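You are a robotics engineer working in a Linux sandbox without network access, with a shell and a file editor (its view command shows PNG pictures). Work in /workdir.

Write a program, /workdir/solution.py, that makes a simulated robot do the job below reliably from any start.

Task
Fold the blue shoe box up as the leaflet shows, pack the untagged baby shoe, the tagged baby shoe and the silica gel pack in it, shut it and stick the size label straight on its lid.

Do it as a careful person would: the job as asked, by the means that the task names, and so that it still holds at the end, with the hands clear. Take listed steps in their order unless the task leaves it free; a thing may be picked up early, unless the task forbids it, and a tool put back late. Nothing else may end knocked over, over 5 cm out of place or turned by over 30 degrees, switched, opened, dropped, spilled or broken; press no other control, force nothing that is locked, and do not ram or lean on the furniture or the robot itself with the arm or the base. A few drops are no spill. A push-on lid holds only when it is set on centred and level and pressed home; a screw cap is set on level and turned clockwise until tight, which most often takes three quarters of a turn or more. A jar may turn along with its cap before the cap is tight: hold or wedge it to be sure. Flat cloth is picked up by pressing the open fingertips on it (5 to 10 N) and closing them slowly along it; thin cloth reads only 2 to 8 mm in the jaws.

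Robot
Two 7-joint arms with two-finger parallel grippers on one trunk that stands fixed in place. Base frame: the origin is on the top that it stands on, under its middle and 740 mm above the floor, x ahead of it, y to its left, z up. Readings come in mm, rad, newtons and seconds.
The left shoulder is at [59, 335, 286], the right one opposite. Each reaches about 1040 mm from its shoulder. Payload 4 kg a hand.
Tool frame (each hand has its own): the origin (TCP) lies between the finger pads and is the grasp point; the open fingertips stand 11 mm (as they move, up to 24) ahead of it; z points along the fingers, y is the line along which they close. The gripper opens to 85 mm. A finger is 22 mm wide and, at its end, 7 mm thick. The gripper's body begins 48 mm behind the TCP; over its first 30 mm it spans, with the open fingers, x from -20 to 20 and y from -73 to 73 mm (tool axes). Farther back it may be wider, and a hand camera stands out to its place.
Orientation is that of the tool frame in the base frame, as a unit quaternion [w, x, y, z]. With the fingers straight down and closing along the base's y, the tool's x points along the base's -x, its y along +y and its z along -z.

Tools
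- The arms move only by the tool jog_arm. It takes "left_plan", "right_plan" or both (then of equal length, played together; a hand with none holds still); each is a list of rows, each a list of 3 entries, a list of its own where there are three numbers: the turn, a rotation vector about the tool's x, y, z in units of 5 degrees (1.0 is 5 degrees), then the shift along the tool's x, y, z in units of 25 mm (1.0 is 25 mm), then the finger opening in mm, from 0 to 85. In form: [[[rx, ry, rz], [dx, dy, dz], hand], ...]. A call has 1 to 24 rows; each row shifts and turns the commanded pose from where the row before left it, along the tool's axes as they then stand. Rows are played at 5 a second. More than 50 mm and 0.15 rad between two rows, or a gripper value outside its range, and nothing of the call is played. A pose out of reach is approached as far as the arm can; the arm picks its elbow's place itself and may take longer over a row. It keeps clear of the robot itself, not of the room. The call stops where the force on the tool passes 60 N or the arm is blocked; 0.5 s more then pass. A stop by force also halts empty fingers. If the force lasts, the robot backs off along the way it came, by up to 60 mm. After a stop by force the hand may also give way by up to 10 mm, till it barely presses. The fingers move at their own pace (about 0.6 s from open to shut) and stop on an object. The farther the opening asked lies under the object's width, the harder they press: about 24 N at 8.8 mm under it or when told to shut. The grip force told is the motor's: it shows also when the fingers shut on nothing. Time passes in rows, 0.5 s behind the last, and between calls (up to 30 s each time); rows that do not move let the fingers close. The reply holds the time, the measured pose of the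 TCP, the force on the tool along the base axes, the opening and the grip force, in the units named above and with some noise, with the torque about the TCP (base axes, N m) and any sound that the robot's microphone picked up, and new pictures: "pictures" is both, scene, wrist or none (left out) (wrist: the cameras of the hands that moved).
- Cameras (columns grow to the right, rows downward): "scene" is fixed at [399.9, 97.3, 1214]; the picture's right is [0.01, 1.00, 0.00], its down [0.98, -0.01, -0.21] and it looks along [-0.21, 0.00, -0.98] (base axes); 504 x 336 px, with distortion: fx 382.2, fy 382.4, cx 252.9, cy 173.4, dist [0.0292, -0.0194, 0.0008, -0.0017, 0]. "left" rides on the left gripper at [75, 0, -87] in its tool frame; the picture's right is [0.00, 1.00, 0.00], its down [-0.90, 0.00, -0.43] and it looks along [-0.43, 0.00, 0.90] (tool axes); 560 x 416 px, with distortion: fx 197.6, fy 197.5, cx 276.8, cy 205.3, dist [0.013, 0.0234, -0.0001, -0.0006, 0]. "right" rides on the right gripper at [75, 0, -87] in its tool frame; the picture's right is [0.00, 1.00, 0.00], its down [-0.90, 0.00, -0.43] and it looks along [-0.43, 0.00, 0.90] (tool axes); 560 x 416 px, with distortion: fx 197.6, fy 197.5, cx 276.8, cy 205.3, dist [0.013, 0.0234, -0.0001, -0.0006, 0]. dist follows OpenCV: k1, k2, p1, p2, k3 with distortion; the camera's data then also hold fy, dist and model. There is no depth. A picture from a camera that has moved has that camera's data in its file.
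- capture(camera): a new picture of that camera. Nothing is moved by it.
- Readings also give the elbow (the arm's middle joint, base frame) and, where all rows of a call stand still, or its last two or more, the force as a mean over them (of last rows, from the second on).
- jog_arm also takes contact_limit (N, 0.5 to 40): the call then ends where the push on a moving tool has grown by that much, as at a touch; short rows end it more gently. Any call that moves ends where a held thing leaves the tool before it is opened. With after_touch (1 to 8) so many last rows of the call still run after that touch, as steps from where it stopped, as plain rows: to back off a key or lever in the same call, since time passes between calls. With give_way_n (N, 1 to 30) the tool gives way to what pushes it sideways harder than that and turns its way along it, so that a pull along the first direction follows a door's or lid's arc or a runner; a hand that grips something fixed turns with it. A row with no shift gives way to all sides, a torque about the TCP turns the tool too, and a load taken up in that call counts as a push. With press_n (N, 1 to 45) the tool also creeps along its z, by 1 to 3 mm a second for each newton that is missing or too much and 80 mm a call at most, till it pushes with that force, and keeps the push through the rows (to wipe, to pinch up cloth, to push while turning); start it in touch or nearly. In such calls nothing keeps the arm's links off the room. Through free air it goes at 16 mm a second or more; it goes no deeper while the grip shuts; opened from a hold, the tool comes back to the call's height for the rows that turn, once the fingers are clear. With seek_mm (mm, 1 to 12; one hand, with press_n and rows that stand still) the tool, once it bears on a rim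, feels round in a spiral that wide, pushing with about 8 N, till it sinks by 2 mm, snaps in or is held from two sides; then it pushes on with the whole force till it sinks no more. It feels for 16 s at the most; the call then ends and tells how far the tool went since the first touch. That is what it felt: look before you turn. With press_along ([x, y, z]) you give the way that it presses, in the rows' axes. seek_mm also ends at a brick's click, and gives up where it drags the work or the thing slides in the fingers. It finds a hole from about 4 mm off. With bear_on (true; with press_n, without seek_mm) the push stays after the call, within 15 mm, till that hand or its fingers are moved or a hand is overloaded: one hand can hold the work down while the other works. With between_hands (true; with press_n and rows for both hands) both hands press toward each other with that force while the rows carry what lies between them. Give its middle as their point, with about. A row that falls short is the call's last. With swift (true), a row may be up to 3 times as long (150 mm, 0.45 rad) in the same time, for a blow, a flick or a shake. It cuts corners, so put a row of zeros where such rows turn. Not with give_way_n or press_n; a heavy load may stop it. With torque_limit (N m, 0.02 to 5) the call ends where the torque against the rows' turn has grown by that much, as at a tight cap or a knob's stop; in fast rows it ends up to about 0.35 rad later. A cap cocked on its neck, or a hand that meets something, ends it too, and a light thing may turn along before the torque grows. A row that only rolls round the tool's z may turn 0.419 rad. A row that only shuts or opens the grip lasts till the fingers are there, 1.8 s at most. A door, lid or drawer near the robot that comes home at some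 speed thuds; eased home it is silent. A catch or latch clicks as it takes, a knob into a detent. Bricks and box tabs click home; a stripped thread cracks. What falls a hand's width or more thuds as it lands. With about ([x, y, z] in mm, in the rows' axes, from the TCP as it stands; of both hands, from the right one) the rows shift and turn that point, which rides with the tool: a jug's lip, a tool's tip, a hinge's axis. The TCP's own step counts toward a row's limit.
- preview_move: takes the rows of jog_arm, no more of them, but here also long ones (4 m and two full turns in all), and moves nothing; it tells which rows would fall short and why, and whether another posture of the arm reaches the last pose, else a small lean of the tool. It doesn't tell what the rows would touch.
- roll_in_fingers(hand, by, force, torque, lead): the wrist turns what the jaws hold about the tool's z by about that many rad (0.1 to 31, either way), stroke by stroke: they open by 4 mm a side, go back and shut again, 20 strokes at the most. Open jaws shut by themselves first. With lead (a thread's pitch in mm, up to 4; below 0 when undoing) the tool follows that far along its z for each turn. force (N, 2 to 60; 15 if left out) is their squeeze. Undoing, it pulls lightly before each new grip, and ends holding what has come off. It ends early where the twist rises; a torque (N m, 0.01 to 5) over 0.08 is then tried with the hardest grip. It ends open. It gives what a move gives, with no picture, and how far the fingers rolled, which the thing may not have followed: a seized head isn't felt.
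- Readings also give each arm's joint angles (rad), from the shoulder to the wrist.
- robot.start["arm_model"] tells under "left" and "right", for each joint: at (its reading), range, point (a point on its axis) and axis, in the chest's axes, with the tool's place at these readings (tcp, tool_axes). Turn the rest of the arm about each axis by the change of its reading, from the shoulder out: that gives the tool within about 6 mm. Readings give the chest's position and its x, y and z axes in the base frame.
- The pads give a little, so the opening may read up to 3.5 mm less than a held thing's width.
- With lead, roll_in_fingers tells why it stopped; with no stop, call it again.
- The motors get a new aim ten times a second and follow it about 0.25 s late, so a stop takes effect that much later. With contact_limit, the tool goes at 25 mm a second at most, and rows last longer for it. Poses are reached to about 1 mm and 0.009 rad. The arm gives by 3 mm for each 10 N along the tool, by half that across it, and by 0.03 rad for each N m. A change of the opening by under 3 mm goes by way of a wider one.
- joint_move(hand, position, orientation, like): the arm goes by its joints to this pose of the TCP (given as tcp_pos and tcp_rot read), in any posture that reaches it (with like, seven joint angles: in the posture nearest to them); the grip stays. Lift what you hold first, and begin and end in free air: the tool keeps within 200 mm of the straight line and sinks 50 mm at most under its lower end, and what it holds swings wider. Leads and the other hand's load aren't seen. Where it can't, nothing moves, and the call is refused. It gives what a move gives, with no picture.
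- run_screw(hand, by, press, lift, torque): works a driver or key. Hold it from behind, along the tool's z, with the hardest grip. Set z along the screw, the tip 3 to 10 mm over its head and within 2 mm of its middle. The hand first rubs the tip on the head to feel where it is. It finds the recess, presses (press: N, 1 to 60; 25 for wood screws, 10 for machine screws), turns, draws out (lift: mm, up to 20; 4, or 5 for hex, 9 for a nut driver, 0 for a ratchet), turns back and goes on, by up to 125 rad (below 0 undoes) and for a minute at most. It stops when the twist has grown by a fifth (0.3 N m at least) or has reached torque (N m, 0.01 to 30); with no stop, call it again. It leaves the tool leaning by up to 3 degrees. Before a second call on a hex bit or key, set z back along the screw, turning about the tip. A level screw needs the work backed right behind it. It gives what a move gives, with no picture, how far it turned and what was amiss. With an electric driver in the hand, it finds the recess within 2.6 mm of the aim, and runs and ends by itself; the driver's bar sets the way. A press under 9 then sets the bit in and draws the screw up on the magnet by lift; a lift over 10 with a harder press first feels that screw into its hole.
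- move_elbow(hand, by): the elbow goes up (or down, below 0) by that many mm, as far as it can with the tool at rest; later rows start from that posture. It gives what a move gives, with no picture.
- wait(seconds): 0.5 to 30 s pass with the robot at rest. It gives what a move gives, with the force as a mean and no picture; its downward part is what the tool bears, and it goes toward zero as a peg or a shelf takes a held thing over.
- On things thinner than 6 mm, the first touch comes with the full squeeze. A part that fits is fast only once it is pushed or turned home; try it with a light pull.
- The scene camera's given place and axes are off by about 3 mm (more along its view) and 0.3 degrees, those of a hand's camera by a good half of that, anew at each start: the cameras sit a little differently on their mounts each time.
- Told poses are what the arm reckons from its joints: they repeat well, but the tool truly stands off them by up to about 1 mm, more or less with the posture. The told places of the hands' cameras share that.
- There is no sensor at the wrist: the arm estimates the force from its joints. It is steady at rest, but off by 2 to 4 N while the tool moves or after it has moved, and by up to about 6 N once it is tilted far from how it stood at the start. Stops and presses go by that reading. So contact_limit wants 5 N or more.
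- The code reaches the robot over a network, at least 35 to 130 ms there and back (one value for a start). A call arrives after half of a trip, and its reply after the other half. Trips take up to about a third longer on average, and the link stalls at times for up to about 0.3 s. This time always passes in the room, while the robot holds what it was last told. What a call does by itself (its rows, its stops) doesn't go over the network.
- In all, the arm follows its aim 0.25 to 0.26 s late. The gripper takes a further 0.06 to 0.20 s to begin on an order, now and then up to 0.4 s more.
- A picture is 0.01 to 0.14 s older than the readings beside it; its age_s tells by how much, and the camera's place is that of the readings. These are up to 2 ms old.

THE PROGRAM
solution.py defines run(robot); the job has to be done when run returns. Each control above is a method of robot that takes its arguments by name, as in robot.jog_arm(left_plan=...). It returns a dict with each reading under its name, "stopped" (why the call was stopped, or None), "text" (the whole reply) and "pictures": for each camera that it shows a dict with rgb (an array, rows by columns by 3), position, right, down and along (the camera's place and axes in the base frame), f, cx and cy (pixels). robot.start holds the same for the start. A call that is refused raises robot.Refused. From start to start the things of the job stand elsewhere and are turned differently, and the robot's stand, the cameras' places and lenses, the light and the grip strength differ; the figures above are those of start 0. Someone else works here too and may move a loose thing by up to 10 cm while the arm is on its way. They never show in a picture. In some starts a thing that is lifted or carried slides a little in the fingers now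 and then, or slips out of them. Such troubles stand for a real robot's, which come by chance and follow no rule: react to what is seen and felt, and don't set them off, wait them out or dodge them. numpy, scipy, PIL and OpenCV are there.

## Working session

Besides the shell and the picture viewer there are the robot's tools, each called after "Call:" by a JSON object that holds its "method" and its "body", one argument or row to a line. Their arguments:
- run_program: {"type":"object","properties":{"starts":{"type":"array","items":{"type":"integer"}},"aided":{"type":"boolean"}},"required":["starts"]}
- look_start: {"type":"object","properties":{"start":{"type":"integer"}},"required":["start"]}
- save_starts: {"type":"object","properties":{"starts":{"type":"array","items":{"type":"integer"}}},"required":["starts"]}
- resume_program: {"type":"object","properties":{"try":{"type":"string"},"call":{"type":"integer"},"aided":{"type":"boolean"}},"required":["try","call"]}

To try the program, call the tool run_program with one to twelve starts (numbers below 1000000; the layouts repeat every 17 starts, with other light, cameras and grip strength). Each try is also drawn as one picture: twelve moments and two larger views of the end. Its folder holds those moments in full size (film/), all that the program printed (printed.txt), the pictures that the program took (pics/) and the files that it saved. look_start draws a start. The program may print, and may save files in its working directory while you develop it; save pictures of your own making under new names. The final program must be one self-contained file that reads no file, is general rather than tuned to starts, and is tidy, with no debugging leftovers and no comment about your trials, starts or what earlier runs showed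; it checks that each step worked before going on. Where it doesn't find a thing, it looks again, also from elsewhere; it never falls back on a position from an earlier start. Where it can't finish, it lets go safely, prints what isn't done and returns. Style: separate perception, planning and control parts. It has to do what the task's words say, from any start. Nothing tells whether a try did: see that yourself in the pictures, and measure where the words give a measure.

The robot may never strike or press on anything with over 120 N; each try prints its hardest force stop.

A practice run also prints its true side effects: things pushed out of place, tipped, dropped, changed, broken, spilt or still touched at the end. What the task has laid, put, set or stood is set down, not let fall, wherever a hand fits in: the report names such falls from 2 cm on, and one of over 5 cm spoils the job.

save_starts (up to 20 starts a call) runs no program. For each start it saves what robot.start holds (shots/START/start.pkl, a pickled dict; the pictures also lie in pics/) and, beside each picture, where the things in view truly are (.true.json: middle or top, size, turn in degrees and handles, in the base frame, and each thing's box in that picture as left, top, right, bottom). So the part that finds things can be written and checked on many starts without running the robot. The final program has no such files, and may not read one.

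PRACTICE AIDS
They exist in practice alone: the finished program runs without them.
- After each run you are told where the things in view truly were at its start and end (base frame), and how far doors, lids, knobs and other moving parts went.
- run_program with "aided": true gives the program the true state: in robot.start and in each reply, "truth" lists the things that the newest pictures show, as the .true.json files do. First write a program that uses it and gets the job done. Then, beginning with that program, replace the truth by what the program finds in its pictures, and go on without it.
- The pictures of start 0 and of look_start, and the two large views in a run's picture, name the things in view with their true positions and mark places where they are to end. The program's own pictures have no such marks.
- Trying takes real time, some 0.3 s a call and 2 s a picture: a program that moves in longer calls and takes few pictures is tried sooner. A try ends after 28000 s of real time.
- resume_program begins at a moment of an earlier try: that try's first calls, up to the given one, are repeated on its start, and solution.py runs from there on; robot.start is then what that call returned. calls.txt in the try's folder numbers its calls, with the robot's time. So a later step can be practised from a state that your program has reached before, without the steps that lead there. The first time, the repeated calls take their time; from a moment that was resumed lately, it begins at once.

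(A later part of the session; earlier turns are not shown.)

```bash
cd /workdir; cat p/e_job.py
```

```text
# ======================================================================================
# The job
# ======================================================================================

def with_retries(step, cell, *arguments, free=HANDS, tries=3):
    """Do a step; when it goes wrong, take the free hands back and begin it again."""
    for left in reversed(range(tries)):
        try:
            return step(cell, *arguments)
        except Trouble:
            if not left:
                raise
            cell.let_go(free)


def expect_fold(angles, crease, least, what):
    if angles[crease] < least:
        raise Trouble(f'{what} did not stay folded')


def push_blank(cell, path):
    """Press on the flat blank with both hands and slide them along the path. The blank follows most of the way."""
    arms, presses = cell.arms, pushers([cell.box] + path, cell.room())
    cell.travel({hand: cell.box.way(press['start'][0]) for hand, press in presses.items()})
    arms.move(cell.box, {hand: press['press'] for hand, press in presses.items()})
    arms.move(BASE, {hand: [*(frame.way(press['press'][-1]) for frame in path), *map(path[-1].way, press['leave'])]
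                     for hand, press in presses.items()})
    cell.box = cell.box.toward(path[-1], 0.75)
    cell.look_at_box(slack=20)


def turn_blank(cell, pivot):
    for _ in range(12):
        if abs(wrap(cell.box.yaw - FACING)) < 12:
            return
        push_blank(cell, turning_path(cell.box, pivot)[:5])
    raise Trouble('the flat box could not be turned round')


def place_blank(cell):
    """Slide the flat blank to where both arms can fold it. Tells which side is to be folded first."""
    stretches = [first_stretch(side) for side in (1, -1)]
    stretch, path, _ = choose_place(stretches, cell.box, {}, cell.table, staying(cell.things))
    goal = path[-1] if path else cell.box
    for count in range(12):
        if cell.box.distance(goal) < max(7, 2 * count):
            return stretch.side
        push_blank(cell, slide_path(cell.box, goal, box_cloud([{}]), cell.room())[1][:6])
    raise Trouble('the flat box could not be slid into reach')


def fold_front_wall(cell, side):
    crew = Crew(cell, side, front_wall_script())
    crew.approach(crew.script.edge.above(), crew.script.hold['start'][0])
    angles = cell.look_at_box({'front': range(0, 91, 10)})
    crew.hold('press')
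    if angles['front'] < 15:
        crew.lift_edge()
    cell.look_at_box({'front': range(0, 91, 10)})
    crew.work('fold')
    cell.arms.wait(12)
    crew.work('leave')
    crew.hold('leave')
    expect_fold(cell.look_at_box({'front': range(30, 111, 10)}), 'front', 72, 'the front wall')


def fold_back_wall(cell, side):
    """Raise the back wall by its ear on this side, and keep hold of the ear."""
    crew, ear = Crew(cell, side, back_wall_script()), ('back ear', side)
    crew.approach(crew.script.edge.above(), crew.script.hold['start'][0])
    angles = cell.look_at_box({ear: range(0, 61, 10)})
    crew.hold('press')
    if angles[ear] < 15:
        crew.lift_edge()
    crew.work('pinch')
    crew.expect_card("the back wall's ear")
    crew.work('raise')
    crew.expect_card("the back wall's ear", limits=(1.8, 12))
    crew.work('bear')
    crew.hold('leave')
    cell.folds.update({'back': 88, ear: 55})


def fold_ears(cell, side):
    front, back = ('front ear', side), ('back ear', side)
    crew = Crew(cell, side, ears_script(back_ear_out=cell.folds.get(back, 0) < 40))
    crew.approach(crew.script.work['start'][0])
    cell.look_at_box()
    crew.work('back')
    cell.folds[back] = 85
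    cell.look_at_box({back: range(0, 121, 10)})
    for low in (16, 24, 12):
        crew.move(ears_script(False, low).work['front'])
        cell.folds[front] = 55
        if cell.look_at_front_ear(crew.worker, side) > 42:
            break
    crew.work('squeeze', 'leave')
    cell.folds[front] = 80
    crew.approach(side_wall_script().edge.above())
    cell.look_at_front_ear(crew.worker, side, {back: range(0, 121, 10)})
    for ear in (front, back):
        expect_fold(cell.folds, ear, 55, 'an ear')


def raise_side_wall(cell, side):
    crew, outer, inner = Crew(cell, side, side_wall_script()), ('outer', side), ('inner', side)
    crew.approach(crew.script.edge.above())
    crew.lift_edge()
    crew.work('pinch')
    crew.expect_card('the side panel')
    crew.work('raise', 'let go')
    cell.folds.update({outer: 50, ('top', side): 30, inner: 30})
    angles = cell.look_at_box({outer: range(0, 91, 10), inner: range(0, 91, 10)})
    expect_fold(angles, outer, 25, 'the side panel')
    return angles


def latch_side_wall(cell, side, back_angle):
    """Roll the inner wall in over the ears and press the wall down until its tabs click into the floor.

    The ears are only low enough for that while the back wall stands nearly upright.
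    """
    crew, arms = Crew(cell, side, side_wall_script()), cell.arms
    clicks, ear_held = arms.clicks, cell.folds.get(('outer', -side), 0) < 45

    def press(width, depth):
        """Tells whether the wall was too high for this depth."""
        try:
            crew.move(latch_press(width, depth))
        except Blocked:
            return True
        finally:
            crew.move([wall_grip(36, width, rows=2)])
        return False

    if ear_held and back_angle < 87:
        crew.steepen_back_wall(min(8, 88.5 - back_angle))
    for runs in (('tip in', 'straddle', 'roll'), ('flatten',)):
        crew.work(*runs)
        if norm(arms.force(crew.worker)) > 28:
            raise Trouble('the inner wall jammed')
    press(13.5, 16)
    least = 11
    for count, width in enumerate((9, 9, 8.2, 9.7, 8.6, 10.3, 7.6) * 2):
        if arms.clicks > clicks:
            press(10.5, max(least, 12.5))
            cell.folds.update(side_folded(side))
            return
        if ear_held and count in (2, 5, 9):
            crew.steepen_back_wall(2.5)
        depth = max(least, 13 - count)
        least = depth + 2 if press(width, depth) else max(11, least - 0.5)
    raise Trouble('the tabs of a side wall did not click home')


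def fold_side(cell, side):
    worker = [hand_on(cell.box, side)]
    with_retries(fold_ears, cell, side, free=worker)
    latch_side_wall(cell, side, with_retries(raise_side_wall, cell, side, free=worker)['back'])


def slide_box(cell, side, stretches):
    """Slide the box by the finished wall that the hand on this side holds. Tells the stretch chosen."""
    stretch, path, _ = choose_place(stretches, cell.box, cell.folds, cell.table, staying(cell.things))
    if path:
        hand, held = hand_on(cell.box, side), on_side(side, wall_grip(58, 0, 0))
        cell.travel({other(hand): lookout(other(hand), PARKED)})
        cell.arms.move(BASE, {hand: [frame.way(held) for frame in path]})
        cell.box = path[-1]
    return stretch


def change_hold(cell, side):
    """The hand that folded this side takes the wall, and the other hand lets go of its ear."""
    crew, ear = Crew(cell, -side, back_wall_script()), ('back ear', -side)
    wall_hand = Crew(cell, side, None)
    wall_hand.move([wall_grip(40, 14, rows=2), wall_grip(58, 14, 0, rows=2), wall_grip(58, 0, 0, rows=3)])
    wall_hand.expect_card('the side wall', limits=(7.5, 12))
    crew.work('leave')
    cell.folds.update({**WALLS_UP, ear: 55})
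    cell.look_at_box({ear: range(20, 91, 10)})
    slide_box(cell, side, [second_stretch(-side)])
    wall_hand.move([wall_grip(55, 0, 0, rows=2)])


def finish_folding(cell, side):
    """The hands let go of the box after the one on this side has slid it. Tells which side shuts the lid."""
    cell.folds.update(OPEN_BOX)
    crew = Crew(cell, side, None)
    Crew(cell, -side, None).move([wall_grip(36, 14, rows=2), wall_grip(60, 14, rows=2),
                                  wall_grip(60, 30, rows=2), wall_grip(140, 30)])
    crew.move([wall_grip(58, 0, 0, rows=2)])
    cell.look_at_box()
    stretch = slide_box(cell, side, [last_stretch(each) for each in (1, -1)])
    crew.move([wall_grip(58, 30, 0, rows=3), wall_grip(140, 30, 0)])
    cell.view_box()
    cell.look_at_box({'lid': range(-35, 16, 5)})
    return stretch.side


def come_to(cell, name, plan_for):
    """Bring a hand over a thing, as planned for the place where it is then seen to be. Returns the plan."""
    for _ in range(4):
        before = cell.things[name]
        plan = plan_for(before)
        cell.travel_alone(plan.hand, before.way(plan.above()._replace(width=85)))
        if not cell.recognise(name, cell.eyes.view(plan.hand), before):
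            cell.search(name)
        if before.distance(cell.things[name]) < 20:
            cell.travel_alone(plan.hand, cell.things[name].way(plan.above()))
            return plan
    raise Trouble(f'the {name} did not keep still')


def pick_up(cell, name, grasp_for):
    arms = cell.arms
    grasp = come_to(cell, name, grasp_for)
    hand, frame = grasp.hand, cell.things[name]
    arms.move(frame, {hand: [grasp.near()]})
    cell.expect_unmoved(name, hand)
    if arms.move(frame, {hand: [grasp.open.paced(10)]}, touch=12):
        raise Trouble(f'the fingers met something on their way to the {name}')
    arms.move(frame, {hand: [grasp.shut._replace(rows=4), grasp.shut.shifted((0, 0, 30), step=15)]}, carrying=True)
    expect_held(arms, name, grasp)
    cell.loads[hand] = load_spheres(name, grasp.shut)
    return grasp


def carry_over_slot(cell, name, grasp, frame, gates=()):
    arms, hand = cell.arms, grasp.hand
    solids = cell.around(name) + TABLE_TOP, cell.arm(other(hand))
    arms.play({hand: carry(hand, arms.told[hand], arms.roll(hand), frame.way(grasp.over_slot(105)), gates, *solids,
                           cell.loads[hand])}, carrying=True)
    expect_held(arms, name, grasp)


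def set_down(cell, grasp, frame, floor):
    arms, hand = cell.arms, grasp.hand
    if arms.wound_up(hand) and not arms.can_follow(hand, straight(arms.told[hand], frame.way(grasp.over_slot(floor)))):
        arms.unwind(hand, frame.way(grasp.over_slot(340)))
    arms.move(frame, {hand: [grasp.over_slot(105), grasp.over_slot(88, step=15)]}, carrying=True)
    arms.move(frame, {hand: [grasp.over_slot(floor + 1, step=12)]}, touch=10, carrying=True)
    arms.move(frame, {hand: grasp.leave(arms.measured(hand).p[2] - grasp.shut.p[2])})
    del cell.loads[hand]


def set_aside(cell, name, busy):
    grasp = pick_up(cell, name, lambda frame: choose_spot(name, frame, busy, cell.around(name)))
    carry_over_slot(cell, name, grasp, BASE)
    set_down(cell, grasp, BASE, 0)
    cell.things[name] = grasp.slot


def nudge_feeder(cell, azimuth):
    arms = cell.arms
    nudge = come_to(cell, LABEL, lambda frame: choose_nudge(frame, azimuth, cell.around(LABEL))[1])
    frame = cell.things[LABEL]
    cell.expect_unmoved(LABEL, nudge.hand)
    if arms.move(frame, {nudge.hand: [nudge.lower()]}, touch=10):
        raise Trouble('the fingers met something on their way to the feeder')
    arms.move(frame, {nudge.hand: nudge.push()})
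    cell.things[LABEL] = frame.frame(nudge.shift())
    cell.recognise(LABEL, cell.eyes.view(nudge.hand), cell.things[LABEL])


def make_room(cell):
    """Move what would hinder the folding, and turn the blank round if its lid points away from the robot."""
    pivot, options, busy = choose_clearing(cell.box, cell.things, cell.table)
    for name, option in options.items():
        if option.action:
            with_retries(nudge_feeder, cell, option.action.azimuth)
        elif not option.frame:
            with_retries(set_aside, cell, name, busy, tries=5)
    if pivot is not None:
        with_retries(turn_blank, cell, pivot)


def pack(cell, name, toes, row):
    grasp = pick_up(cell, name, lambda frame: choose_grasp(name, frame, toes, row, cell.box, cell.around(name)))
    try:
        carry_over_slot(cell, name, grasp, cell.box, gates=[cell.box.place((250 * side, -15, 0)) for side in (1, -1)])
        cell.look_at_box(cameras=[grasp.hand, 'scene'], slack=1)
        set_down(cell, grasp, cell.box, CARD)
    except Slipped:
        if norm((cell.arms.told[grasp.hand].p - cell.box.origin)[:2]) > 110:
            raise
        cell.let_go([grasp.hand])
    cell.expect_packed(name, grasp)
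    del cell.things[name]
    cell.packed[name] = grasp.slot


def expect_held(arms, name, grasp):
    width = arms.width(grasp.hand)
    if not (grasp.shut.width + 2 < width < grasp.shut.width + 10 if name == GEL else 4 < width < 14):
        raise Slipped(f'the {name} is not in the fingers')


def lid_slant(cell):
    """How the open lid leans, which is as usual unless its crease is seen to be bent."""
    return LID_OPEN + cell.folds['lid'] * (abs(cell.folds['lid']) > 5)


def put_back(cell, side, place):
    """Slide the box back to its place if it has been moved while it was packed."""
    if cell.box.distance(place) < 15:
        return
    crew = Crew(cell, side, flap_script())
    start, held = (on_side(side, crew.script.hold[name][-1]) for name in ('start', 'pinch'))
    cell.travel_alone(crew.holder, cell.box.way(start))
    cell.look_at_box()
    crew.hold('pinch')
    crew.expect_card('the side wall', crew.holder, (7.5, 12))
    cell.arms.move(BASE, {crew.holder: [frame.way(held)._replace(rows=1) for frame in frames_along((cell.box, place))]})
    cell.box = place
    crew.hold('leave')


def fold_flap(cell, side):
    crew = Crew(cell, side, flap_script(lid_slant(cell)))
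    crew.approach(crew.script.work['start'][0], crew.script.hold['start'][0])
    cell.look_at_box()
    crew.hold('pinch')
    crew.work('pinch')
    crew.expect_card("the lid's flap")
    crew.work('fold', 'leave')
    crew.hold('leave')
    cell.folds['flap'] = 55


def set_backstop(cell, hand, side):
    """Set the hand's fingers behind the box, against which the lid is then pushed. Returns the way back from there."""
    arms, choices = cell.arms, backstops(cell.box, cell.folds, side, cell.room())
    for detour, ways in choices[:4]:
        path = in_rows(arms.told[hand], detour + ways[1:])
        if arms.can_follow(hand, path):
            arms.play({hand: path})
            return ways[::-1]
    cell.begin_afresh(hand)
    for _, ways in choices:
        onward = in_rows(ways[0], ways[1:])
        path = cell.open_route(hand, ways[0], onward)
        if path:
            arms.play({hand: path + onward})
            return ways[::-1]
    return [arms.told[hand]]


def work_together(crews, *names):
    cell = crews[0].cell
    cell.arms.move(cell.box, {crew.worker: [on_side(crew.side, way) for name in names for way in crew.script.work[name]]
                              for crew in crews})


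def take_wings(cell, side):
    """Each hand pinches a wing of the lid. Returns their crews, that of this side first."""
    script = wing_script(lid_slant(cell))
    wings = [Crew(cell, each, script) for each in (side, -side)]
    cell.travel({crew.worker: cell.box.way(on_side(crew.side, script.work['start'][0])) for crew in wings})
    cell.look_at_box({'flap': range(0, 91, 10)})
    work_together(wings, 'pinch')
    for crew in wings:
        crew.expect_card('a wing of the lid')
    return wings


def shut_lid(cell, side):
    """Both hands fold the wings and lower the lid; the hand on this side then tucks in the flap."""
    wings = with_retries(take_wings, cell, side)
    work_together(wings, 'fold', 'lower')
    wings[0].work('leave')
    lid = Crew(cell, side, lid_script())
    lid.work('start', 'take')
    wings[1].work('leave')
    cell.packed.clear()
    cell.folds.update({'lid': 46, 'flap': 57, ('wing', 1): 89, ('wing', -1): 89})
    way_back = set_backstop(cell, lid.holder, side)
    for _ in range(3):
        lid.work('fold', 'lower', 'tuck')
        cell.folds.update({**SHUT_BOX, 'lid': 70, 'flap': 78})
        if cell.look_at_box({'flap': (35, 45, 55, 65, 100), 'lid': range(62, 83, 4)})['flap'] > 82:
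            break
        lid.work('again')
    else:
        raise Trouble("the lid's flap did not go in behind the front wall")
    lid.work('push', 'leave')
    cell.arms.move(BASE, {lid.holder: way_back})


def press_lid(cell, side):
    crew = Crew(cell, side, lid_script())
    cell.view_box()
    cell.folds.update(SHUT_BOX)
    cell.look_at_box()
    crew.approach(crew.script.work['press'][-1])
    crew.work('press')
    cell.view_box()
    expect_fold(cell.look_at_box({'lid': range(40, 96, 5)}), 'lid', 87, 'the lid')


def peel_label(cell):
    """Take the label by its free edge and pull it off the feeder, gently enough to leave the feeder standing."""
    arms = cell.arms
    hold = come_to(cell, LABEL, lambda frame: choose_label_hold(frame, cell.box, cell.around(LABEL))[0])
    hand, frame = hold.hand, cell.things[LABEL]
    arms.move(frame, {hand: hold.take()[:1]})
    cell.expect_unmoved(LABEL, hand)
    arms.wait(0.5)
    at_rest, z, hardest = np.clip(arms.force(hand)[2], -4, 3), 92, 0
    arms.move(frame, {hand: [*hold.take()[1:], hold.peeled(z)]})
    for count in range(200):
        arms.wait(1 if count < 20 or z > 92 else 4)
        pull = at_rest - arms.force(hand)[2] - max(0, count - 70) / 35      # a pull that never fades is an offset
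        hardest = max(hardest, pull)
        if pull < 6.5:
            z += min(6, (8 - pull) / 2)
            arms.move(frame, {hand: [hold.peeled(z)]}, carrying=True)
        if z > 150 or z > 125 and hardest < 3.5:
            break
    if hardest < 3.5 or z <= 150:
        raise Trouble('the label did not come off the feeder')
    arms.move(frame, {hand: [hold.lower_finger(-20, 185)]}, carrying=True)
    cell.loads[hand] = hold.load()
    return hold


def come_to_dab(cell, hand, frame, choices, width, down_too):
    """Bring the hand over the label for the first way of dabbing that is open to it."""
    for dabbing in choices[:16]:
        pin = in_rows(dabbing.above(), dabbing.pin()) if down_too else []
        path = cell.open_route(hand, frame.way(dabbing.above()._replace(width=width)), [frame.way(way) for way in pin])
        if path:
            cell.fly({hand: path})
            return dabbing
    raise OutOfReach(hand)


def hold_label_over_lid(cell, hold, place, presser_first=False):
    """Returns the ways of dabbing, and how the label is seen to sit in the fingers."""
    hand, presser = hold.hand, other(hold.hand)
    for _ in range(3):
        frame = cell.box.frame(place)
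        choices = dabbings(hold, frame, cell.around())
        if presser_first:
            dabbing = come_to_dab(cell, presser, frame, choices, 85, False)
            cell.travel({hand: frame.way(hold.over_lid())})
        else:
            cell.travel_alone(hand, frame.way(hold.over_lid()))
            dabbing = come_to_dab(cell, presser, frame, choices, 85, False)
        cell.look_at_box(cameras=[presser, 'scene'])
        if frame.distance(cell.box.frame(place)) < 15:
            break
    return [dabbing, *choices], cell.look_at_label(hand, frame, hold)


def stick_label(cell, taken):
    arms, hand, presser = cell.arms, taken.hand, other(taken.hand)
    _, hold, place = choose_label_hold(cell.things[LABEL], cell.box, cell.around(LABEL), taken)
    try:
        choices, slip = hold_label_over_lid(cell, hold, place)
    except OutOfReach:
        for each in (presser, hand):
            cell.begin_afresh(each)
        choices, slip = hold_label_over_lid(cell, hold, place, presser_first=True)
    frame = cell.box.frame(place)
    held = frame.frame(slip.inverse())
    arms.move(held, {hand: [hold.over_lid()._replace(rows=2), *hold.lay()]})
    del cell.loads[hand]
    dabbing = come_to_dab(cell, presser, frame, choices, 0, True)
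    arms.move(frame, {presser: [dabbing.above()._replace(rows=3), *dabbing.pin()]})
    arms.move(held, {hand: hold.leave()})
    cell.travel({hand: lookout(hand, PARKED)})
    arms.move(frame, {presser: dabbing.dabs()})
    cell.view_box()
    cell.look_at_box()
    found = fit(cell.eyes.views(HANDS), lid_label_model(LID_TOP), cell.box.frame(place), slack=10)
    if found.quality < 0.5 or abs(wrap(found.frame.yaw - frame.yaw)) > 8:
        raise Trouble('the label is not seen to lie straight on the lid')


class Job:
    """The steps in their order."""

    def __init__(self, robot):
        self.robot, self.cell = robot, Cell(robot)
        self.side = self.lid_side = self.packing_place = self.toes = self.rows = None

    def steps(self):
        return [('find the things', self.find), ('put the blank in reach', self.place),
                ('fold up the front and back walls', self.long_walls), ('fold the first side wall', self.first_side),
                ('fold the second side wall', self.second_side), ('set the box ready for packing', self.make_ready),
                *((f'pack the {name}', lambda name=name: self.pack(name)) for name in (UNTAGGED, TAGGED, GEL)),
                ('shut the box', self.shut), ('stick the label on', self.label)]

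    def find(self):
        self.cell.survey(self.robot.start['pictures'])

    def place(self):
        make_room(self.cell)
        self.side = with_retries(place_blank, self.cell)

    def long_walls(self):
        with_retries(fold_front_wall, self.cell, self.side)
        with_retries(fold_back_wall, self.cell, -self.side)

    def first_side(self):
        fold_side(self.cell, self.side)

    def second_side(self):
        change_hold(self.cell, self.side)
        fold_side(self.cell, -self.side)

    def make_ready(self):
        self.lid_side = finish_folding(self.cell, self.side)
        self.packing_place = self.cell.box
        self.toes, self.rows = choose_packing(self.cell.things, self.cell.box, self.cell.around)

    def pack(self, name):
        with_retries(pack, self.cell, name, self.toes, self.rows[name], tries=5)

    def shut(self):
        with_retries(put_back, self.cell, -self.lid_side, self.packing_place)
        with_retries(fold_flap, self.cell, -self.lid_side)
        shut_lid(self.cell, self.lid_side)
        with_retries(press_lid, self.cell, self.lid_side)

    def label(self):
        stick_label(self.cell, with_retries(peel_label, self.cell))
        self.cell.travel({hand: lookout(hand, PARKED) for hand in HANDS})


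def run(robot):
    job = Job(robot)
    steps = job.steps()
    for number, (_, step) in enumerate(steps):
        try:
            step()
        except (Trouble, robot.Refused) as trouble:
            job.cell.let_go()
            print(f'Stopped: {trouble}. Not done: {"; ".join(name for name, _ in steps[number:])}.')
            return
    print('The box is folded, packed, shut and labelled.')
```

```bash
cd /workdir; grep -n "^class Frame" -A12 p/a_geometry.py; python wrap.py; python build.py --final --out final_check.py; python unused.py; python build.py --last 0; cat dev/addon.py | head -120
```

```text
149:class Frame(NamedTuple):
150-    """Where a thing stands on the table."""
151-    x: float
152-    y: float
153-    yaw: float
154-
155-    @property
156-    def origin(self):
157-        return vec(self.x, self.y, 0)
158-
159-    def place(self, points):
160-        return np.asarray(points, float) @ spin(self.yaw).T + self.origin
161-
2827 lines
unused __add__
2975 lines

# ---------------- development only ----------------
import pickle, time, traceback, base64, zlib
np.set_printoptions(precision=1, suppress=True, linewidth=220)
class D:
    log=None; T={}; seen=[]; n=0; pics=0; looks=[]; cell=None; t=0
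def LOG(*a): print(*a, file=D.log, flush=True)
TN={UNTAGGED:'untagged baby shoe',TAGGED:'tagged baby shoe',GEL:'silica gel pack',LABEL:'size label'}
TF=lambda t:Frame(t['centre'][0],t['centre'][1],t['yaw'])
def ERR(F,T,per=360): return vec(*T.local(F.origin)[:2],(F.yaw-T.yaw+per/2)%per-per/2)
def AB(k): return k if isinstance(k,str) else ('r' if k[1]>0 else 'l')+''.join(w[0] for w in k[0].split())
def true_angles():
    a={}
    for k in D.seen:
        t=D.T[k]
        if 'now' in t and k.startswith('blue shoe box '):
            w=k[14:].split(); s={'left':-1,'right':1}.get(w[0]); r=' '.join(w[1:] if s else w)
            name={'outer wall':'outer','inner wall':'inner','wall top':'top','front wall':'front','back wall':'back'}.get(r,r)
            name='wing' if 'wing' in name or 'dust' in name or (s and 'flap' in name) else 'flap' if 'flap' in name else name
            a[(name,s) if s else name]=t['now']
    return a
class Proxy:
    def __init__(s,r): s.r=r; s.start=r.start; s.Refused=r.Refused; s.note(r.start)
    def note(s,r):
        if r.get('truth'):
            D.seen=list({*(D.seen if s.__dict__.get('last')=='capture' else []),*(t['name'] for t in r['truth'])})
            for t in r['truth']: D.T[t['name']]=t
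    def __getattr__(s,name):
        def call(**k):
            D.n+=1; r=getattr(s.r,name)(**k); s.note(r); s.last=name; D.t=r.get('time_s',D.t)
            if name=='capture': D.pics+=1
            if name=='preview_move':
                if 'short' in r['text']: LOG('   ?',D.n,r['text'][:170].replace('\n',' '))
                return r
            extra=[l for l in r['text'].split('\n') if not l.startswith(('left_','right_','chest','time_s','left joints','right joints','stops so far'))]
            if extra and name!='capture': LOG('   !',D.n,extra)
            return r
        return call
def wrapm(cls,name):
    def deco(f):
        old=getattr(cls,name); setattr(cls,name,lambda self,*a,**k:f(old,self,*a,**k))
    return deco
@wrapm(Arms,'play')
def _(old,s,paths,*a,**k):
    who=[f for f in traceback.extract_stack() if f.name not in ('_','<lambda>','play','move','work','hold','_move','_travel','fly','travel','approach','travel_alone','work_together','come_to_dab')][-1]
    trav=any(f.name in('travel','come_to_dab','carry_over_slot') for f in traceback.extract_stack())
    for h,path in paths.items():
        m=reach_margin(h,*stacked(path)); r=np.abs(arm_posture(h,*stacked(path))[2])
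        if m.min()<-3 or r.max()>172: LOG('  TIGHT',who.name,'travel'*trav,h,'reach %.0f at %d/%d'%(m.min(),m.argmin(),len(m)),path[m.argmin()].p.round(),vec(*arm_posture(h,path[m.argmin()].p,path[m.argmin()].R)).round(),'roll %.0f at %d'%(r.max(),r.argmax()))
    try: return old(s,paths,*a,**k)
    finally:
        B=spin(D.cell.box.yaw if D.cell.box else 0)
        LOG(' %d t%.0f %s%s %d'%(D.n,D.t,who.name,'>' if trav else '',max(map(len,paths.values()))),*['%s %s'%(h[0],s.told[h].p.round()) +' r%.0f j%.1f/%.1f el%.0f'%(s.roll(h),s.reading[h+'_joint angles'][0]-s.heading(h,s.told[h]),s.reading[h+'_joint angles'][2],norm(s.elbow(h)-model_elbow(h,s.told[h]))) if trav else '%s e%s F%s w%.1f r%.0f'%(h[0],s.lag(h)@B,(s.force(h)@B).round(),s.width(h),s.roll(h)) for h in paths])
@wrapm(Arms,'true_up')
def _(old,s,h):
    b=s.told[h]; old(s,h); a=s.told[h]
    if a.apart(b)>0.01: LOG('  TRUE',h,a.p-b.p,'%.2f'%np.degrees(Rotation.from_matrix(a.R@b.R.T).magnitude()))
def model_elbow(h,w): a,b=wrist_and_forearm(h,w.p,w.R); return SHOULDER[h]+a-b*FOREARM
@wrapm(Arms,'unwind')
def _(old,s,h,g):
    j=np.round(s.reading[h+'_joint angles'],1); old(s,h,g); LOG('  UNWIND',h,who(),j,np.round(s.reading[h+'_joint angles'],1))
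_lies=lies_in_box
def lies_in_box(name,frame,view):
    ok=_lies(name,frame,view); T=D.T.get(TN[name]); LOG('  PACKED#%d'%(len(D.looks)-1),name,ok,T and ERR(TF(T),frame,180 if name==GEL else 360)); return ok
@wrapm(Eyes,'view')
def _(old,s,camera,picture=None):
    v=old(s,camera,picture); c=D.cell
    D.looks.append(dict(camera=camera,index=D.pics if picture is None else 0,call=D.n,cover=[np.float32(p) for p in robot_shape(s.arms,camera)],cast=s.casts.get(camera,0),mounts=dict(s.mounts),
        box=c.box and tuple(c.box),folds=dict(c.folds),things={k:tuple(f) for k,f in c.things.items()},packed={k:tuple(f) for k,f in c.packed.items()},truth=copy.deepcopy(D.T),angles=true_angles(),way=tuple(s.arms.measured(camera,s.arms.width(camera))) if camera in HANDS else None))
    return v
_fit=fit
def fit(*a,**k):
    D.fit=_fit(*a,**k); return D.fit
@wrapm(Cell,'look_at_box')
def _(old,s,doubts={},cameras=HANDS,**kw):
    doubts=doubts or {}; before=s.box; t=time.process_time(); first=len(D.looks); prior=dict(s.folds)
    try: d=old(s,doubts,cameras,**kw)
    except Trouble:
        if not ASSIST: raise
        d={**{k:0 for k in CREASE_PLAY},**s.folds}; LOG('  LOST')
    D.looks[first].update(doubts=doubts,count=len(D.looks)-first,prior=prior)
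    T=D.T.get('blue shoe box'); A=true_angles(); e=ERR(s.box,TF(T)) if T else vec(0,0,0)
    LOG('  LOOK#%d %s moved%s err%s%s q%.2f n%d %.1fs'%(first,who(),ERR(s.box,before),e,'' if 'blue shoe box' in D.seen else '(old)',D.fit.quality,D.fit.support,time.process_time()-t),
        *['%s%s=%.0f/%s'%(AB(k),'?'*(k in doubts),v,'%.0f'%A[k] if k in A else '-') for k,v in d.items() if k in doubts or abs(v)>8 or abs(A.get(k,0))>8], 'tilt%s'%T['tilt'] if T and T['tilt'] else '')
    if ASSIST and T:
        if 'blue shoe box' in D.seen and (norm(e[:2])>3 or abs(e[2])>2): s.box=TF(T); LOG('  ASSIST frame')
        for k in doubts:
            if k in A and abs(A[k]-d[k])>12: d[k]=s.folds[k]=A[k]; LOG('  ASSIST',AB(k))
    return d
def who(): return [f for f in traceback.extract_stack() if f.name not in ('_','<lambda>','who')][-1].name
@wrapm(Cell,'recognise')
def _(old,s,name,views,near):
    ok=old(s,name,views,near); T=D.T.get(TN[name])
    LOG('  SEE#%d'%(len(D.looks)-1),name,ok,ok and (vec(*s.things[name]),T and ERR(s.things[name],TF(T),180 if name==GEL else 360)),T and (T['centre'],T['yaw'],T['tilt']))
    return ok
@wrapm(Cell,'look_at_front_ear')
def _(old,s,hand,side,doubts={}):
    a=old(s,hand,side,doubts); LOG('  EAR',a,true_angles().get(('front ear',side))); return a
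@wrapm(Cell,'expect_unmoved')
def _(old,s,name,hand):
    T=D.T.get(TN[name])
    try: old(s,name,hand)
    finally: T=D.T.get(TN[name]); LOG('  NEAR#%d'%(len(D.looks)-1),name,'q%.2f n%d'%(D.fit.quality,D.fit.support),ERR(D.fit.frame,s.things[name]),T and ERR(TF(T),s.things[name],180 if name==GEL else 360))
@wrapm(Cell,'look_at_label')
def _(old,s,hand,frame,hold):
    try: r=old(s,hand,frame,hold)
    except Slipped: LOG('  HELD LABEL lost'); raise
    T=D.T.get('size label'); LOG('  HELD#%d'%(len(D.looks)-2),vec(*r),'q%.2f n%d'%(D.fit.quality,D.fit.support),D.fit.details['slope'],T and (ERR(TF(T),frame),T['centre'],T['tilt'])); return r
@wrapm(Cell,'let_go')
def _(old,s,*a):
    import sys; LOG('  TROUBLE',repr(sys.exc_info()[1]),[f.name for f in traceback.extract_tb(sys.exc_info()[2])][1:])
    s.eyes.views((*HANDS,'scene')); LOG('  state#%d'%(len(D.looks)-3),{AB(k):round(v) for k,v in true_angles().items() if abs(v)>4})
    if not RETRY: raise KeyboardInterrupt
    return old(s,*a)
def logged(name):
    old=globals()[name]
    def f(*a,**k):
        t=time.process_time(); r=old(*a,**k); LOG('  PLAN',name,FMT[name](r),'%.0fs'%(time.process_time()-t)); return r
    globals()[name]=f
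FMT={'choose_place':lambda r:(r[0].side,r[1] and vec(*r[1][-1])),'choose_packing':str,'choose_clearing':lambda r:(r[0],{k:o for k,o in r[1].items() if o.action or not o.frame}),'choose_spot':lambda g:(g.cost,g.hand,g.slot),'choose_label_hold':lambda r:(r[0][:],r[1][:],r[2].yaw),'pushers':lambda r:[(h,p['press'][-1].p) for h,p in r.items()]}
```

```bash
cd /workdir; time python mtest.py 0 | grep -v click | tail -20
```

```text
end
0 robot 27s calls 8 cpu 4s
== 0 find the things call 0 t0
== END call 10 t27
real	0m4.851s
user	0m4.341s
sys	0m0.142s
```

Call:
{"method": "run_program", "body": {
  "starts": [116,122,123],
  "aided": true
}}

```text
start 116: the program ran to its end; ended at 114 s after 39 calls; force stops 0; side effects: none; picture: runs/071_start116/film.png
truly, at the start (base frame, mm): blue shoe box middle [238.0, 221.0, 2.0], turned -119.0 degrees; untagged baby shoe middle [86.0, 656.0, 31.0], turned 72.0 degrees; blue shoe box inside top [242.0, 219.0, 3.0], turned -119.0 degrees; tagged baby shoe middle [166.0, 528.0, 31.0], turned -116.0 degrees; silica gel pack middle [33.0, 569.0, 13.0], turned -177.0 degrees; size label middle [206.0, -90.0, 75.0], turned -126.0 degrees; blue shoe box right lid wing middle [360.0, 12.0, 2.0], turned to 0.0 degrees (shut 90.0, open 0.0); blue shoe box lid middle [420.0, 122.0, 2.0], turned to -0.0 degrees (shut 90.0, open 0.0); leaflet middle [638.0, 436.0, 133.0], turned -77.0 degrees; blue shoe box right back ear middle [264.0, 53.0, 2.0], turned to 0.0 degrees (shut 90.0, open 0.0); blue shoe box tuck flap middle [506.0, 75.0, 2.0], turned to -0.0 degrees (shut 90.0, open 0.0); label feeder middle [236.0, -112.0, 38.0], turned -126.0 degrees; blue shoe box back wall middle [330.0, 171.0, 2.0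], turned to -0.0 degrees (shut 90.0, open 0.0); blue shoe box left inner wall middle [347.0, 420.0, 2.0], turned to 0.0 degrees (shut 90.0, open 0.0); blue shoe box right outer wall middle [169.0, 93.0, 2.0], turned to -0.0 degrees (shut 90.0, open 0.0); blue shoe box left wall top middle [328.0, 385.0, 2.0], turned to 0.0 degrees (shut 90.0, open 0.0)
truly, at the end (base frame, mm): blue shoe box middle [238.0, 221.0, 2.0], turned -119.0 degrees; untagged baby shoe middle [86.0, 656.0, 31.0], turned 72.0 degrees; blue shoe box inside top [242.0, 219.0, 3.0], turned -119.0 degrees; tagged baby shoe middle [166.0, 528.0, 31.0], turned -116.0 degrees; silica gel pack middle [33.0, 569.0, 13.0], turned -177.0 degrees; size label middle [206.0, -90.0, 75.0], turned -126.0 degrees; label feeder middle [236.0, -112.0, 38.0], turned -126.0 degrees; blue shoe box right inner wall middle [130.0, 21.0, 2.0], turned to 0.0 degrees (shut 90.0, open 0.0); blue shoe box right back ear middle [264.0, 53.0, 2.0], turned to 0.0 degrees (shut 90.0, open 0.0); blue shoe box right wall top middle [149.0, 57.0, 2.0], turned to 0.0 degrees (shut 90.0, open 0.0); blue shoe box right lid wing middle [360.0, 12.0, 2.0], turned to 0.0 degrees (shut 90.0, open 0.0); blue shoe box right outer wall middle [169.0, 93.0, 2.0], turned to -0.0 degrees (shut 90.0, open 0.0); blue shoe box right front ear middle [84.0, 151.0, 2.0], turned to -0.0 degrees (shut 90.0, open 0.0); baby shoe tag middle [190.0, 517.0, 52.0], turned to 0.0 degrees (shut -10.0, open 30.0); blue shoe box back wall middle [330.0, 171.0, 2.0], turned to -0.0 degrees (shut 90.0, open 0.0); shoe strap middle [172.0, 525.0, 46.0], turned to -0.0 degrees (shut 0.0, open 110.0)
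truly, parts that move: blue shoe box right lid wing turns from 90 (shut) to 0 (open) degrees: 0 at the start, 0 to 0 on the way, 0 at the end; blue shoe box lid turns from 90 (shut) to 0 (open) degrees: -0 at the start, -0 to -0 on the way, -0 at the end; blue shoe box right back ear turns from 90 (shut) to 0 (open) degrees: 0 at the start, 0 to 0 on the way, 0 at the end; blue shoe box tuck flap turns from 90 (shut) to 0 (open) degrees: -0 at the start, -0 to -0 on the way, -0 at the end; blue shoe box back wall turns from 90 (shut) to 0 (open) degrees: -0 at the start, -0 to -0 on the way, -0 at the end; blue shoe box left inner wall turns from 90 (shut) to 0 (open) degrees: 0 at the start, 0 to 0 on the way, 0 at the end; blue shoe box right outer wall turns from 90 (shut) to 0 (open) degrees: -0 at the start, -0 to -0 on the way, -0 at the end; blue shoe box left wall top turns from 90 (shut) to 0 (open) degrees: 0 at the start, 0 to 0 on the way, 0 at the end
end

start 122: the program ran to its end; ended at 66 s after 19 calls; force stops 0; side effects: none; picture: runs/071_start122/film.png
truly, at the start (base frame, mm): blue shoe box middle [314.0, -191.0, 2.0], turned 107.0 degrees; untagged baby shoe middle [249.0, -605.0, 31.0], turned 30.0 degrees; blue shoe box inside top [310.0, -192.0, 3.0], turned 107.0 degrees; tagged baby shoe middle [0.0, -446.0, 31.0], turned -98.0 degrees; silica gel pack middle [86.0, -591.0, 13.0], turned -9.0 degrees; size label middle [185.0, 157.0, 75.0], turned 53.0 degrees; shoe strap middle [246.0, -599.0, 46.0], turned to -0.0 degrees (shut 0.0, open 110.0); blue shoe box right front ear middle [373.0, -32.0, 2.0], turned to -0.0 degrees (shut 90.0, open 0.0); blue shoe box front wall middle [413.0, -161.0,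 2.0], turned to 0.0 degrees (shut 90.0, open 0.0); blue shoe box left front ear middle [452.0, -290.0, 2.0], turned to -0.0 degrees (shut 90.0, open 0.0); blue shoe box right outer wall middle [271.0, -52.0, 2.0], turned to -0.0 degrees (shut 90.0, open 0.0); baby shoe tag middle [26.0, -449.0, 52.0], turned to 0.0 degrees (shut -10.0, open 30.0); blue shoe box right wall top middle [259.0, -13.0, 2.0], turned to 0.0 degrees (shut 90.0, open 0.0)
truly, at the end (base frame, mm): blue shoe box middle [314.0, -191.0, 2.0], turned 107.0 degrees; untagged baby shoe middle [249.0, -605.0, 31.0], turned 30.0 degrees; blue shoe box inside top [310.0, -192.0, 3.0], turned 107.0 degrees; tagged baby shoe middle [0.0, -446.0, 31.0], turned -98.0 degrees; silica gel pack middle [86.0, -591.0, 13.0], turned -9.0 degrees; size label middle [185.0, 157.0, 75.0], turned 53.0 degrees; label feeder middle [156.0, 180.0, 38.0], turned 53.0 degrees; blue shoe box right inner wall middle [248.0, 26.0, 2.0], turned to 0.0 degrees (shut 90.0, open 0.0); blue shoe box right wall top middle [259.0, -13.0, 2.0], turned to 0.0 degrees (shut 90.0, open 0.0); blue shoe box right outer wall middle [271.0, -52.0, 2.0], turned to -0.0 degrees (shut 90.0, open 0.0); shoe strap middle [246.0, -599.0, 46.0], turned to -0.0 degrees (shut 0.0, open 110.0); blue shoe box right back ear middle [176.0, -92.0, 2.0], turned to 0.0 degrees (shut 90.0, open 0.0); blue shoe box right front ear middle [373.0, -32.0, 2.0], turned to -0.0 degrees (shut 90.0, open 0.0); blue shoe box right lid wing middle [80.0, -132.0, 2.0], turned to 0.0 degrees (shut 90.0, open 0.0); blue shoe box left inner wall middle [381.0, -408.0, 2.0], turned to 0.0 degrees (shut 90.0, open 0.0); blue shoe box left wall top middle [369.0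, -370.0, 2.0], turned to 0.0 degrees (shut 90.0, open 0.0)
truly, parts that move: shoe strap turns from 0 (shut) to 110 (open) degrees: -0 at the start, -0 to -0 on the way, -0 at the end; blue shoe box right front ear turns from 90 (shut) to 0 (open) degrees: -0 at the start, -0 to -0 on the way, -0 at the end; blue shoe box front wall turns from 90 (shut) to 0 (open) degrees: 0 at the start, 0 to 0 on the way, 0 at the end; blue shoe box left front ear turns from 90 (shut) to 0 (open) degrees: -0 at the start, -0 to -0 on the way, -0 at the end; blue shoe box right outer wall turns from 90 (shut) to 0 (open) degrees: -0 at the start, -0 to -0 on the way, -0 at the end; baby shoe tag turns from -10 (shut) to 30 (open) degrees: 0 at the start, 0 to 0 on the way, 0 at the end; blue shoe box right wall top turns from 90 (shut) to 0 (open) degrees: 0 at the start, 0 to 0 on the way, 0 at the end; blue shoe box left back ear turns from 90 (shut) to 0 (open) degrees: 0 at the start, 0 to 0 on the way, 0 at the end
end

start 123: the program ran to its end; ended at 60 s after 23 calls; force stops 0; side effects: none; picture: runs/071_start123/film.png
truly, at the start (base frame, mm): blue shoe box middle [291.0, 38.0, 2.0], turned 112.0 degrees; untagged baby shoe middle [218.0, -415.0, 31.0], turned -36.0 degrees; blue shoe box inside top [287.0, 37.0, 3.0], turned 112.0 degrees; tagged baby shoe middle [217.0, -276.0, 31.0], turned 77.0 degrees; silica gel pack middle [75.0, -224.0, 13.0], turned 137.0 degrees; size label middle [256.0, 393.0, 75.0], turned 90.0 degrees; shoe strap middle [222.0, -410.0, 46.0], turned to -0.0 degrees (shut 0.0, open 110.0); shoe strap middle [210.0, -274.0, 46.0], turned to -0.0 degrees (shut 0.0, open 110.0); baby shoe tag middle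 [192.0, -270.0, 52.0], turned to -0.0 degrees (shut -10.0, open 30.0); blue shoe box left inner wall middle [376.0, -172.0, 2.0], turned to 0.0 degrees (shut 90.0, open 0.0); blue shoe box left wall top middle [361.0, -135.0, 2.0], turned to 0.0 degrees (shut 90.0, open 0.0); blue shoe box left front ear middle [437.0, -48.0, 2.0], turned to -0.0 degrees (shut 90.0, open 0.0); blue shoe box front wall middle [387.0, 78.0, 2.0], turned to 0.0 degrees (shut 90.0, open 0.0); blue shoe box left outer wall middle [346.0, -97.0, 2.0], turned to -0.0 degrees (shut 90.0, open 0.0); blue shoe box left back ear middle [247.0, -125.0, 2.0], turned to 0.0 degrees (shut 90.0, open 0.0); blue shoe box right front ear middle [335.0, 202.0, 2.0], turned to -0.0 degrees (shut 90.0, open 0.0)
truly, at the end (base frame, mm): blue shoe box middle [291.0, 38.0, 2.0], turned 112.0 degrees; untagged baby shoe middle [218.0, -415.0, 31.0], turned -36.0 degrees; blue shoe box inside top [287.0, 37.0, 3.0], turned 112.0 degrees; tagged baby shoe middle [217.0, -276.0, 31.0], turned 77.0 degrees; silica gel pack middle [75.0, -224.0, 13.0], turned 137.0 degrees; size label middle [256.0, 393.0, 75.0], turned 90.0 degrees; label feeder middle [219.0, 393.0, 38.0], turned 90.0 degrees; blue shoe box right inner wall middle [205.0, 249.0, 2.0], turned to 0.0 degrees (shut 90.0, open 0.0); blue shoe box right front ear middle [335.0, 202.0, 2.0], turned to -0.0 degrees (shut 90.0, open 0.0); blue shoe box right wall top middle [220.0, 211.0, 2.0], turned to 0.0 degrees (shut 90.0, open 0.0); blue shoe box right outer wall middle [236.0, 174.0, 2.0], turned to -0.0 degrees (shut 90.0, open 0.0); blue shoe box front wall middle [387.0, 78.0, 2.0], turned to 0.0 degrees (shut 90.0, open 0.0); blue shoe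 box right back ear middle [145.0, 125.0, 2.0], turned to 0.0 degrees (shut 90.0, open 0.0); shoe strap middle [222.0, -410.0, 46.0], turned to -0.0 degrees (shut 0.0, open 110.0)
truly, parts that move: shoe strap turns from 0 (shut) to 110 (open) degrees: -0 at the start, -0 to -0 on the way, -0 at the end; shoe strap turns from 0 (shut) to 110 (open) degrees: -0 at the start, -0 to -0 on the way, -0 at the end; baby shoe tag turns from -10 (shut) to 30 (open) degrees: -0 at the start, -0 to -0 on the way, -0 at the end; blue shoe box left inner wall turns from 90 (shut) to 0 (open) degrees: 0 at the start, 0 to 0 on the way, 0 at the end; blue shoe box left wall top turns from 90 (shut) to 0 (open) degrees: 0 at the start, 0 to 0 on the way, 0 at the end; blue shoe box left front ear turns from 90 (shut) to 0 (open) degrees: -0 at the start, -0 to -0 on the way, -0 at the end; blue shoe box front wall turns from 90 (shut) to 0 (open) degrees: 0 at the start, 0 to 0 on the way, 0 at the end; blue shoe box left outer wall turns from 90 (shut) to 0 (open) degrees: -0 at the start, -0 to -0 on the way, -0 at the end
end
```

```bash
cd /workdir; for s in 116 122 123; do echo "--- $s"; grep -v "   ? " runs/071_start$s/log.txt | cut -c1-200; done
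```

```text
--- 116
== 0 find the things call 0 t0
 1 t6 view_from> 24 l [300. 330. 420.] r-1 j-0.0/-0.0 el2 r [ 300. -330.  420.] r-7 j0.5/0.4 el40
 5 t9 view_from> 7 l [330. 560. 330.] r-4 j0.3/0.4 el14 r [ 330. -560.  330.] r8 j0.7/0.9 el38
 9 t18 view_box> 20 r [136.  96. 241.] r9 j-0.0/-0.1 el12 l [289. 376. 241.] r-11 j0.1/0.1 el3
 12 t28 close_view> 22 l [ 85. 657. 166.] r-13 j0.6/0.7 el64 r [ 400. -600.  330.] r13 j0.5/0.8 el76
  SEE#11 untagged shoe True (array([ 84.7, 656.8,  70.5]), array([ 0.4,  1.5, -1.5])) ([86.0, 656.0, 31.0], 72.0, 0)
 14 t34 close_view> 6 l [166. 527. 166.] r-17 j0.5/0.5 el2 r [ 400. -600.  330.] r13 j0.5/0.8 el76
  SEE#12 tagged shoe True (array([ 165.3,  528.4, -114.5]), array([-0.1, -0.8,  1.5])) ([166.0, 528.0, 31.0], -116.0, 0)
 16 t47 view_from> 9 l [300. 330. 420.] r-1 j-0.1/-0.1 el10 r [ 300. -330.  420.] r-7 j0.5/0.4 el40
 20 t60 close_view> 8 l [403. 361. 166.] r-4 j-0.1/-0.0 el6 r [ 400. -600.  330.] r13 j0.5/0.8 el77
  SEE#16 silica gel pack False False ([33.0, 569.0, 13.0], -177.0, 0)
 22 t63 view_from> 7 l [330. 560. 330.] r-3 j0.2/0.3 el9 r [ 330. -560.  330.] r8 j0.7/0.8 el36
 26 t75 view_from> 12 l [520. 330. 350.] r127 j0.1/0.2 el20 r [ 520. -330.  350.] r-110 j0.6/1.0 el112
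 30 t89 close_view> 15 r [169.  -3. 166.] r-104 j0.4/0.5 el45 l [400. 600. 330.] r-0 j0.1/0.1 el7
  SEE#23 silica gel pack False False ([33.0, 569.0, 13.0], -177.0, 0)
 32 t95 view_from> 24 l [120. 650. 330.] r-140 j0.2/0.2 el2 r [ 120. -650.  330.] r138 j-0.5/-0.5 el16
 36 t103 close_view> 13 l [ 33. 569. 166.] r-144 j0.3/0.3 el3 r [ 400. -600.  330.] r-6 j-0.2/-0.3 el27
  SEE#27 silica gel pack True (array([ 32.6, 570. ,   3.3]), array([ 0.4, -1.1,  0.3])) ([33.0, 569.0, 13.0], -177.0, 0)
 38 t114 close_view> 16 r [205. -90. 216.] r-22 j-0.9/-1.0 el41 l [400. 600. 330.] r-7 j0.4/0.5 el45
  SEE#28 size label True (array([ 205.2,  -90.1, -126. ]), array([ 0.6, -0.6,  0. ])) ([206.0, -90.0, 75.0], -126.0, 0)
  blank [-0.9 -0.1  0.3] [-10.5  -8.5  -3.5]
== END call 39 t114
--- 122
== 0 find the things call 0 t0
 1 t6 view_from> 24 l [300. 330. 420.] r5 j0.3/0.3 el26 r [ 300. -330.  420.] r8 j-0.5/-0.4 el40
 5 t9 view_from> 7 l [330. 560. 330.] r-6 j0.6/0.7 el30 r [ 330. -560.  330.] r-0 j-0.1/-0.1 el5
 9 t18 view_box> 16 l [297. -27. 241.] r12 j-0.0/-0.0 el5 r [ 391. -333.  241.] r-5 j-0.4/-0.5 el27
 12 t28 close_view> 18 r [ 250. -604.  166.] r10 j-0.0/-0.0 el5 l [400. 600. 330.] r-10 j0.4/0.7 el60
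  SEE#11 untagged shoe True (array([ 248.4, -604.8,   31.7]), array([-0.4,  0.4,  1.7])) ([249.0, -605.0, 31.0], 30.0, 0)
 14 t36 close_view> 7 r [   3. -482.  161.] r14 j0.4/0.4 el10 l [400. 600. 330.] r-10 j0.4/0.7 el60
  SEE#12 tagged shoe True (array([   0.9, -445.4,  -98.5]), array([-0.7,  0.8, -0.5])) ([0.0, -446.0, 31.0], -98.0, 0)
 16 t50 close_view> 4 r [  94. -592.  166.] r-4 j0.2/0.3 el6 l [400. 600. 330.] r-10 j0.4/0.7 el59
  SEE#13 silica gel pack True (array([  86.4, -591. ,   -8.2]), array([0.4, 0.1, 0.8])) ([86.0, -591.0, 13.0], -9.0, 0)
 18 t66 close_view> 14 l [185. 157. 216.] r7 j-0.2/-0.2 el6 r [ 400. -600.  330.] r-3 j-0.1/-0.1 el16
  TRUE left [ 0.8 -1.5  0.6] 0.00
  SEE#14 size label True (array([185.6, 157.1,  53. ]), array([ 0.4, -0.4, -0. ])) ([185.0, 157.0, 75.0], 53.0, 0)
  blank [-0.5 -0.2  0. ] [-6.5 -5.5 -7.5]
== END call 19 t66
--- 123
== 0 find the things call 0 t0
 1 t6 view_from> 24 l [300. 330. 420.] r2 j0.1/0.1 el9 r [ 300. -330.  420.] r-40 j1.6/0.9 el214
 5 t9 view_from> 7 l [330. 560. 330.] r-4 j0.4/0.5 el19 r [ 330. -560.  330.] r-44 j2.1/1.3 el254
 10 t16 begin_afresh> 2 r [ 400. -600.  330.] r-41 j2.3/1.5 el231
  UNWIND right begin_afresh [ 1.6 -0.8  1.5  1.5  0.8  1.7 -0.7] [-0.6  0.3  0.2  1.4 -0.   1.4  0. ]
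 13 t28 view_box> 13 l [259. 196. 241.] r-13 j-0.2/-0.2 el5 r [ 380. -100.  241.] r-41 j-0.2/-0.3 el29
  TRUE right [ 1.7 -0.1  1.2] 0.00
 16 t34 close_view> 12 r [ 257. -414.  161.] r-29 j0.1/0.1 el7 l [400. 600. 330.] r-7 j0.3/0.5 el44
  TRUE right [0. 0. 0.] 0.35
  TRUE left [0. 0. 0.] 0.39
  SEE#11 untagged shoe True (array([ 218.3, -414.5,  -36. ]), array([-0. ,  0.6, -0. ])) ([218.0, -415.0, 31.0], -36.0, 0)
 18 t38 close_view> 3 r [ 244. -303.  161.] r-29 j-0.0/0.0 el1 l [400. 600. 330.] r-7 j0.4/0.5 el45
  SEE#12 tagged shoe True (array([ 216.5, -275.5,   76.8]), array([ 0.4,  0.6, -0.2])) ([217.0, -276.0, 31.0], 77.0, 0)
 20 t49 close_view> 13 r [  77. -188.  161.] r-47 j-0.6/-0.7 el31 l [400. 600. 330.] r-7 j0.4/0.5 el44
  TRUE right [ 0.1  0.8 -0.9] 0.00
  SEE#13 silica gel pack True (array([  76.4, -224.5,  -43.7]), array([-1.4, -0.6, -0.7])) ([75.0, -224.0, 13.0], 137.0, 0)
 22 t60 close_view> 18 l [328. 392. 197.] r-13 j0.2/0.2 el30 r [ 400. -600.  330.] r4 j0.2/0.3 el23
  TRUE left [-1.1  0.7 -0.2] 0.00
  SEE#14 size label True (array([257.9, 392.4,  90.1]), array([-0.6, -1.9,  0.1])) ([256.0, 393.0, 75.0], 90.0, 0)
  blank [-0.5 -0.8  0.1] [ 0.5 -0.5  2.5]
== END call 23 t60
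```

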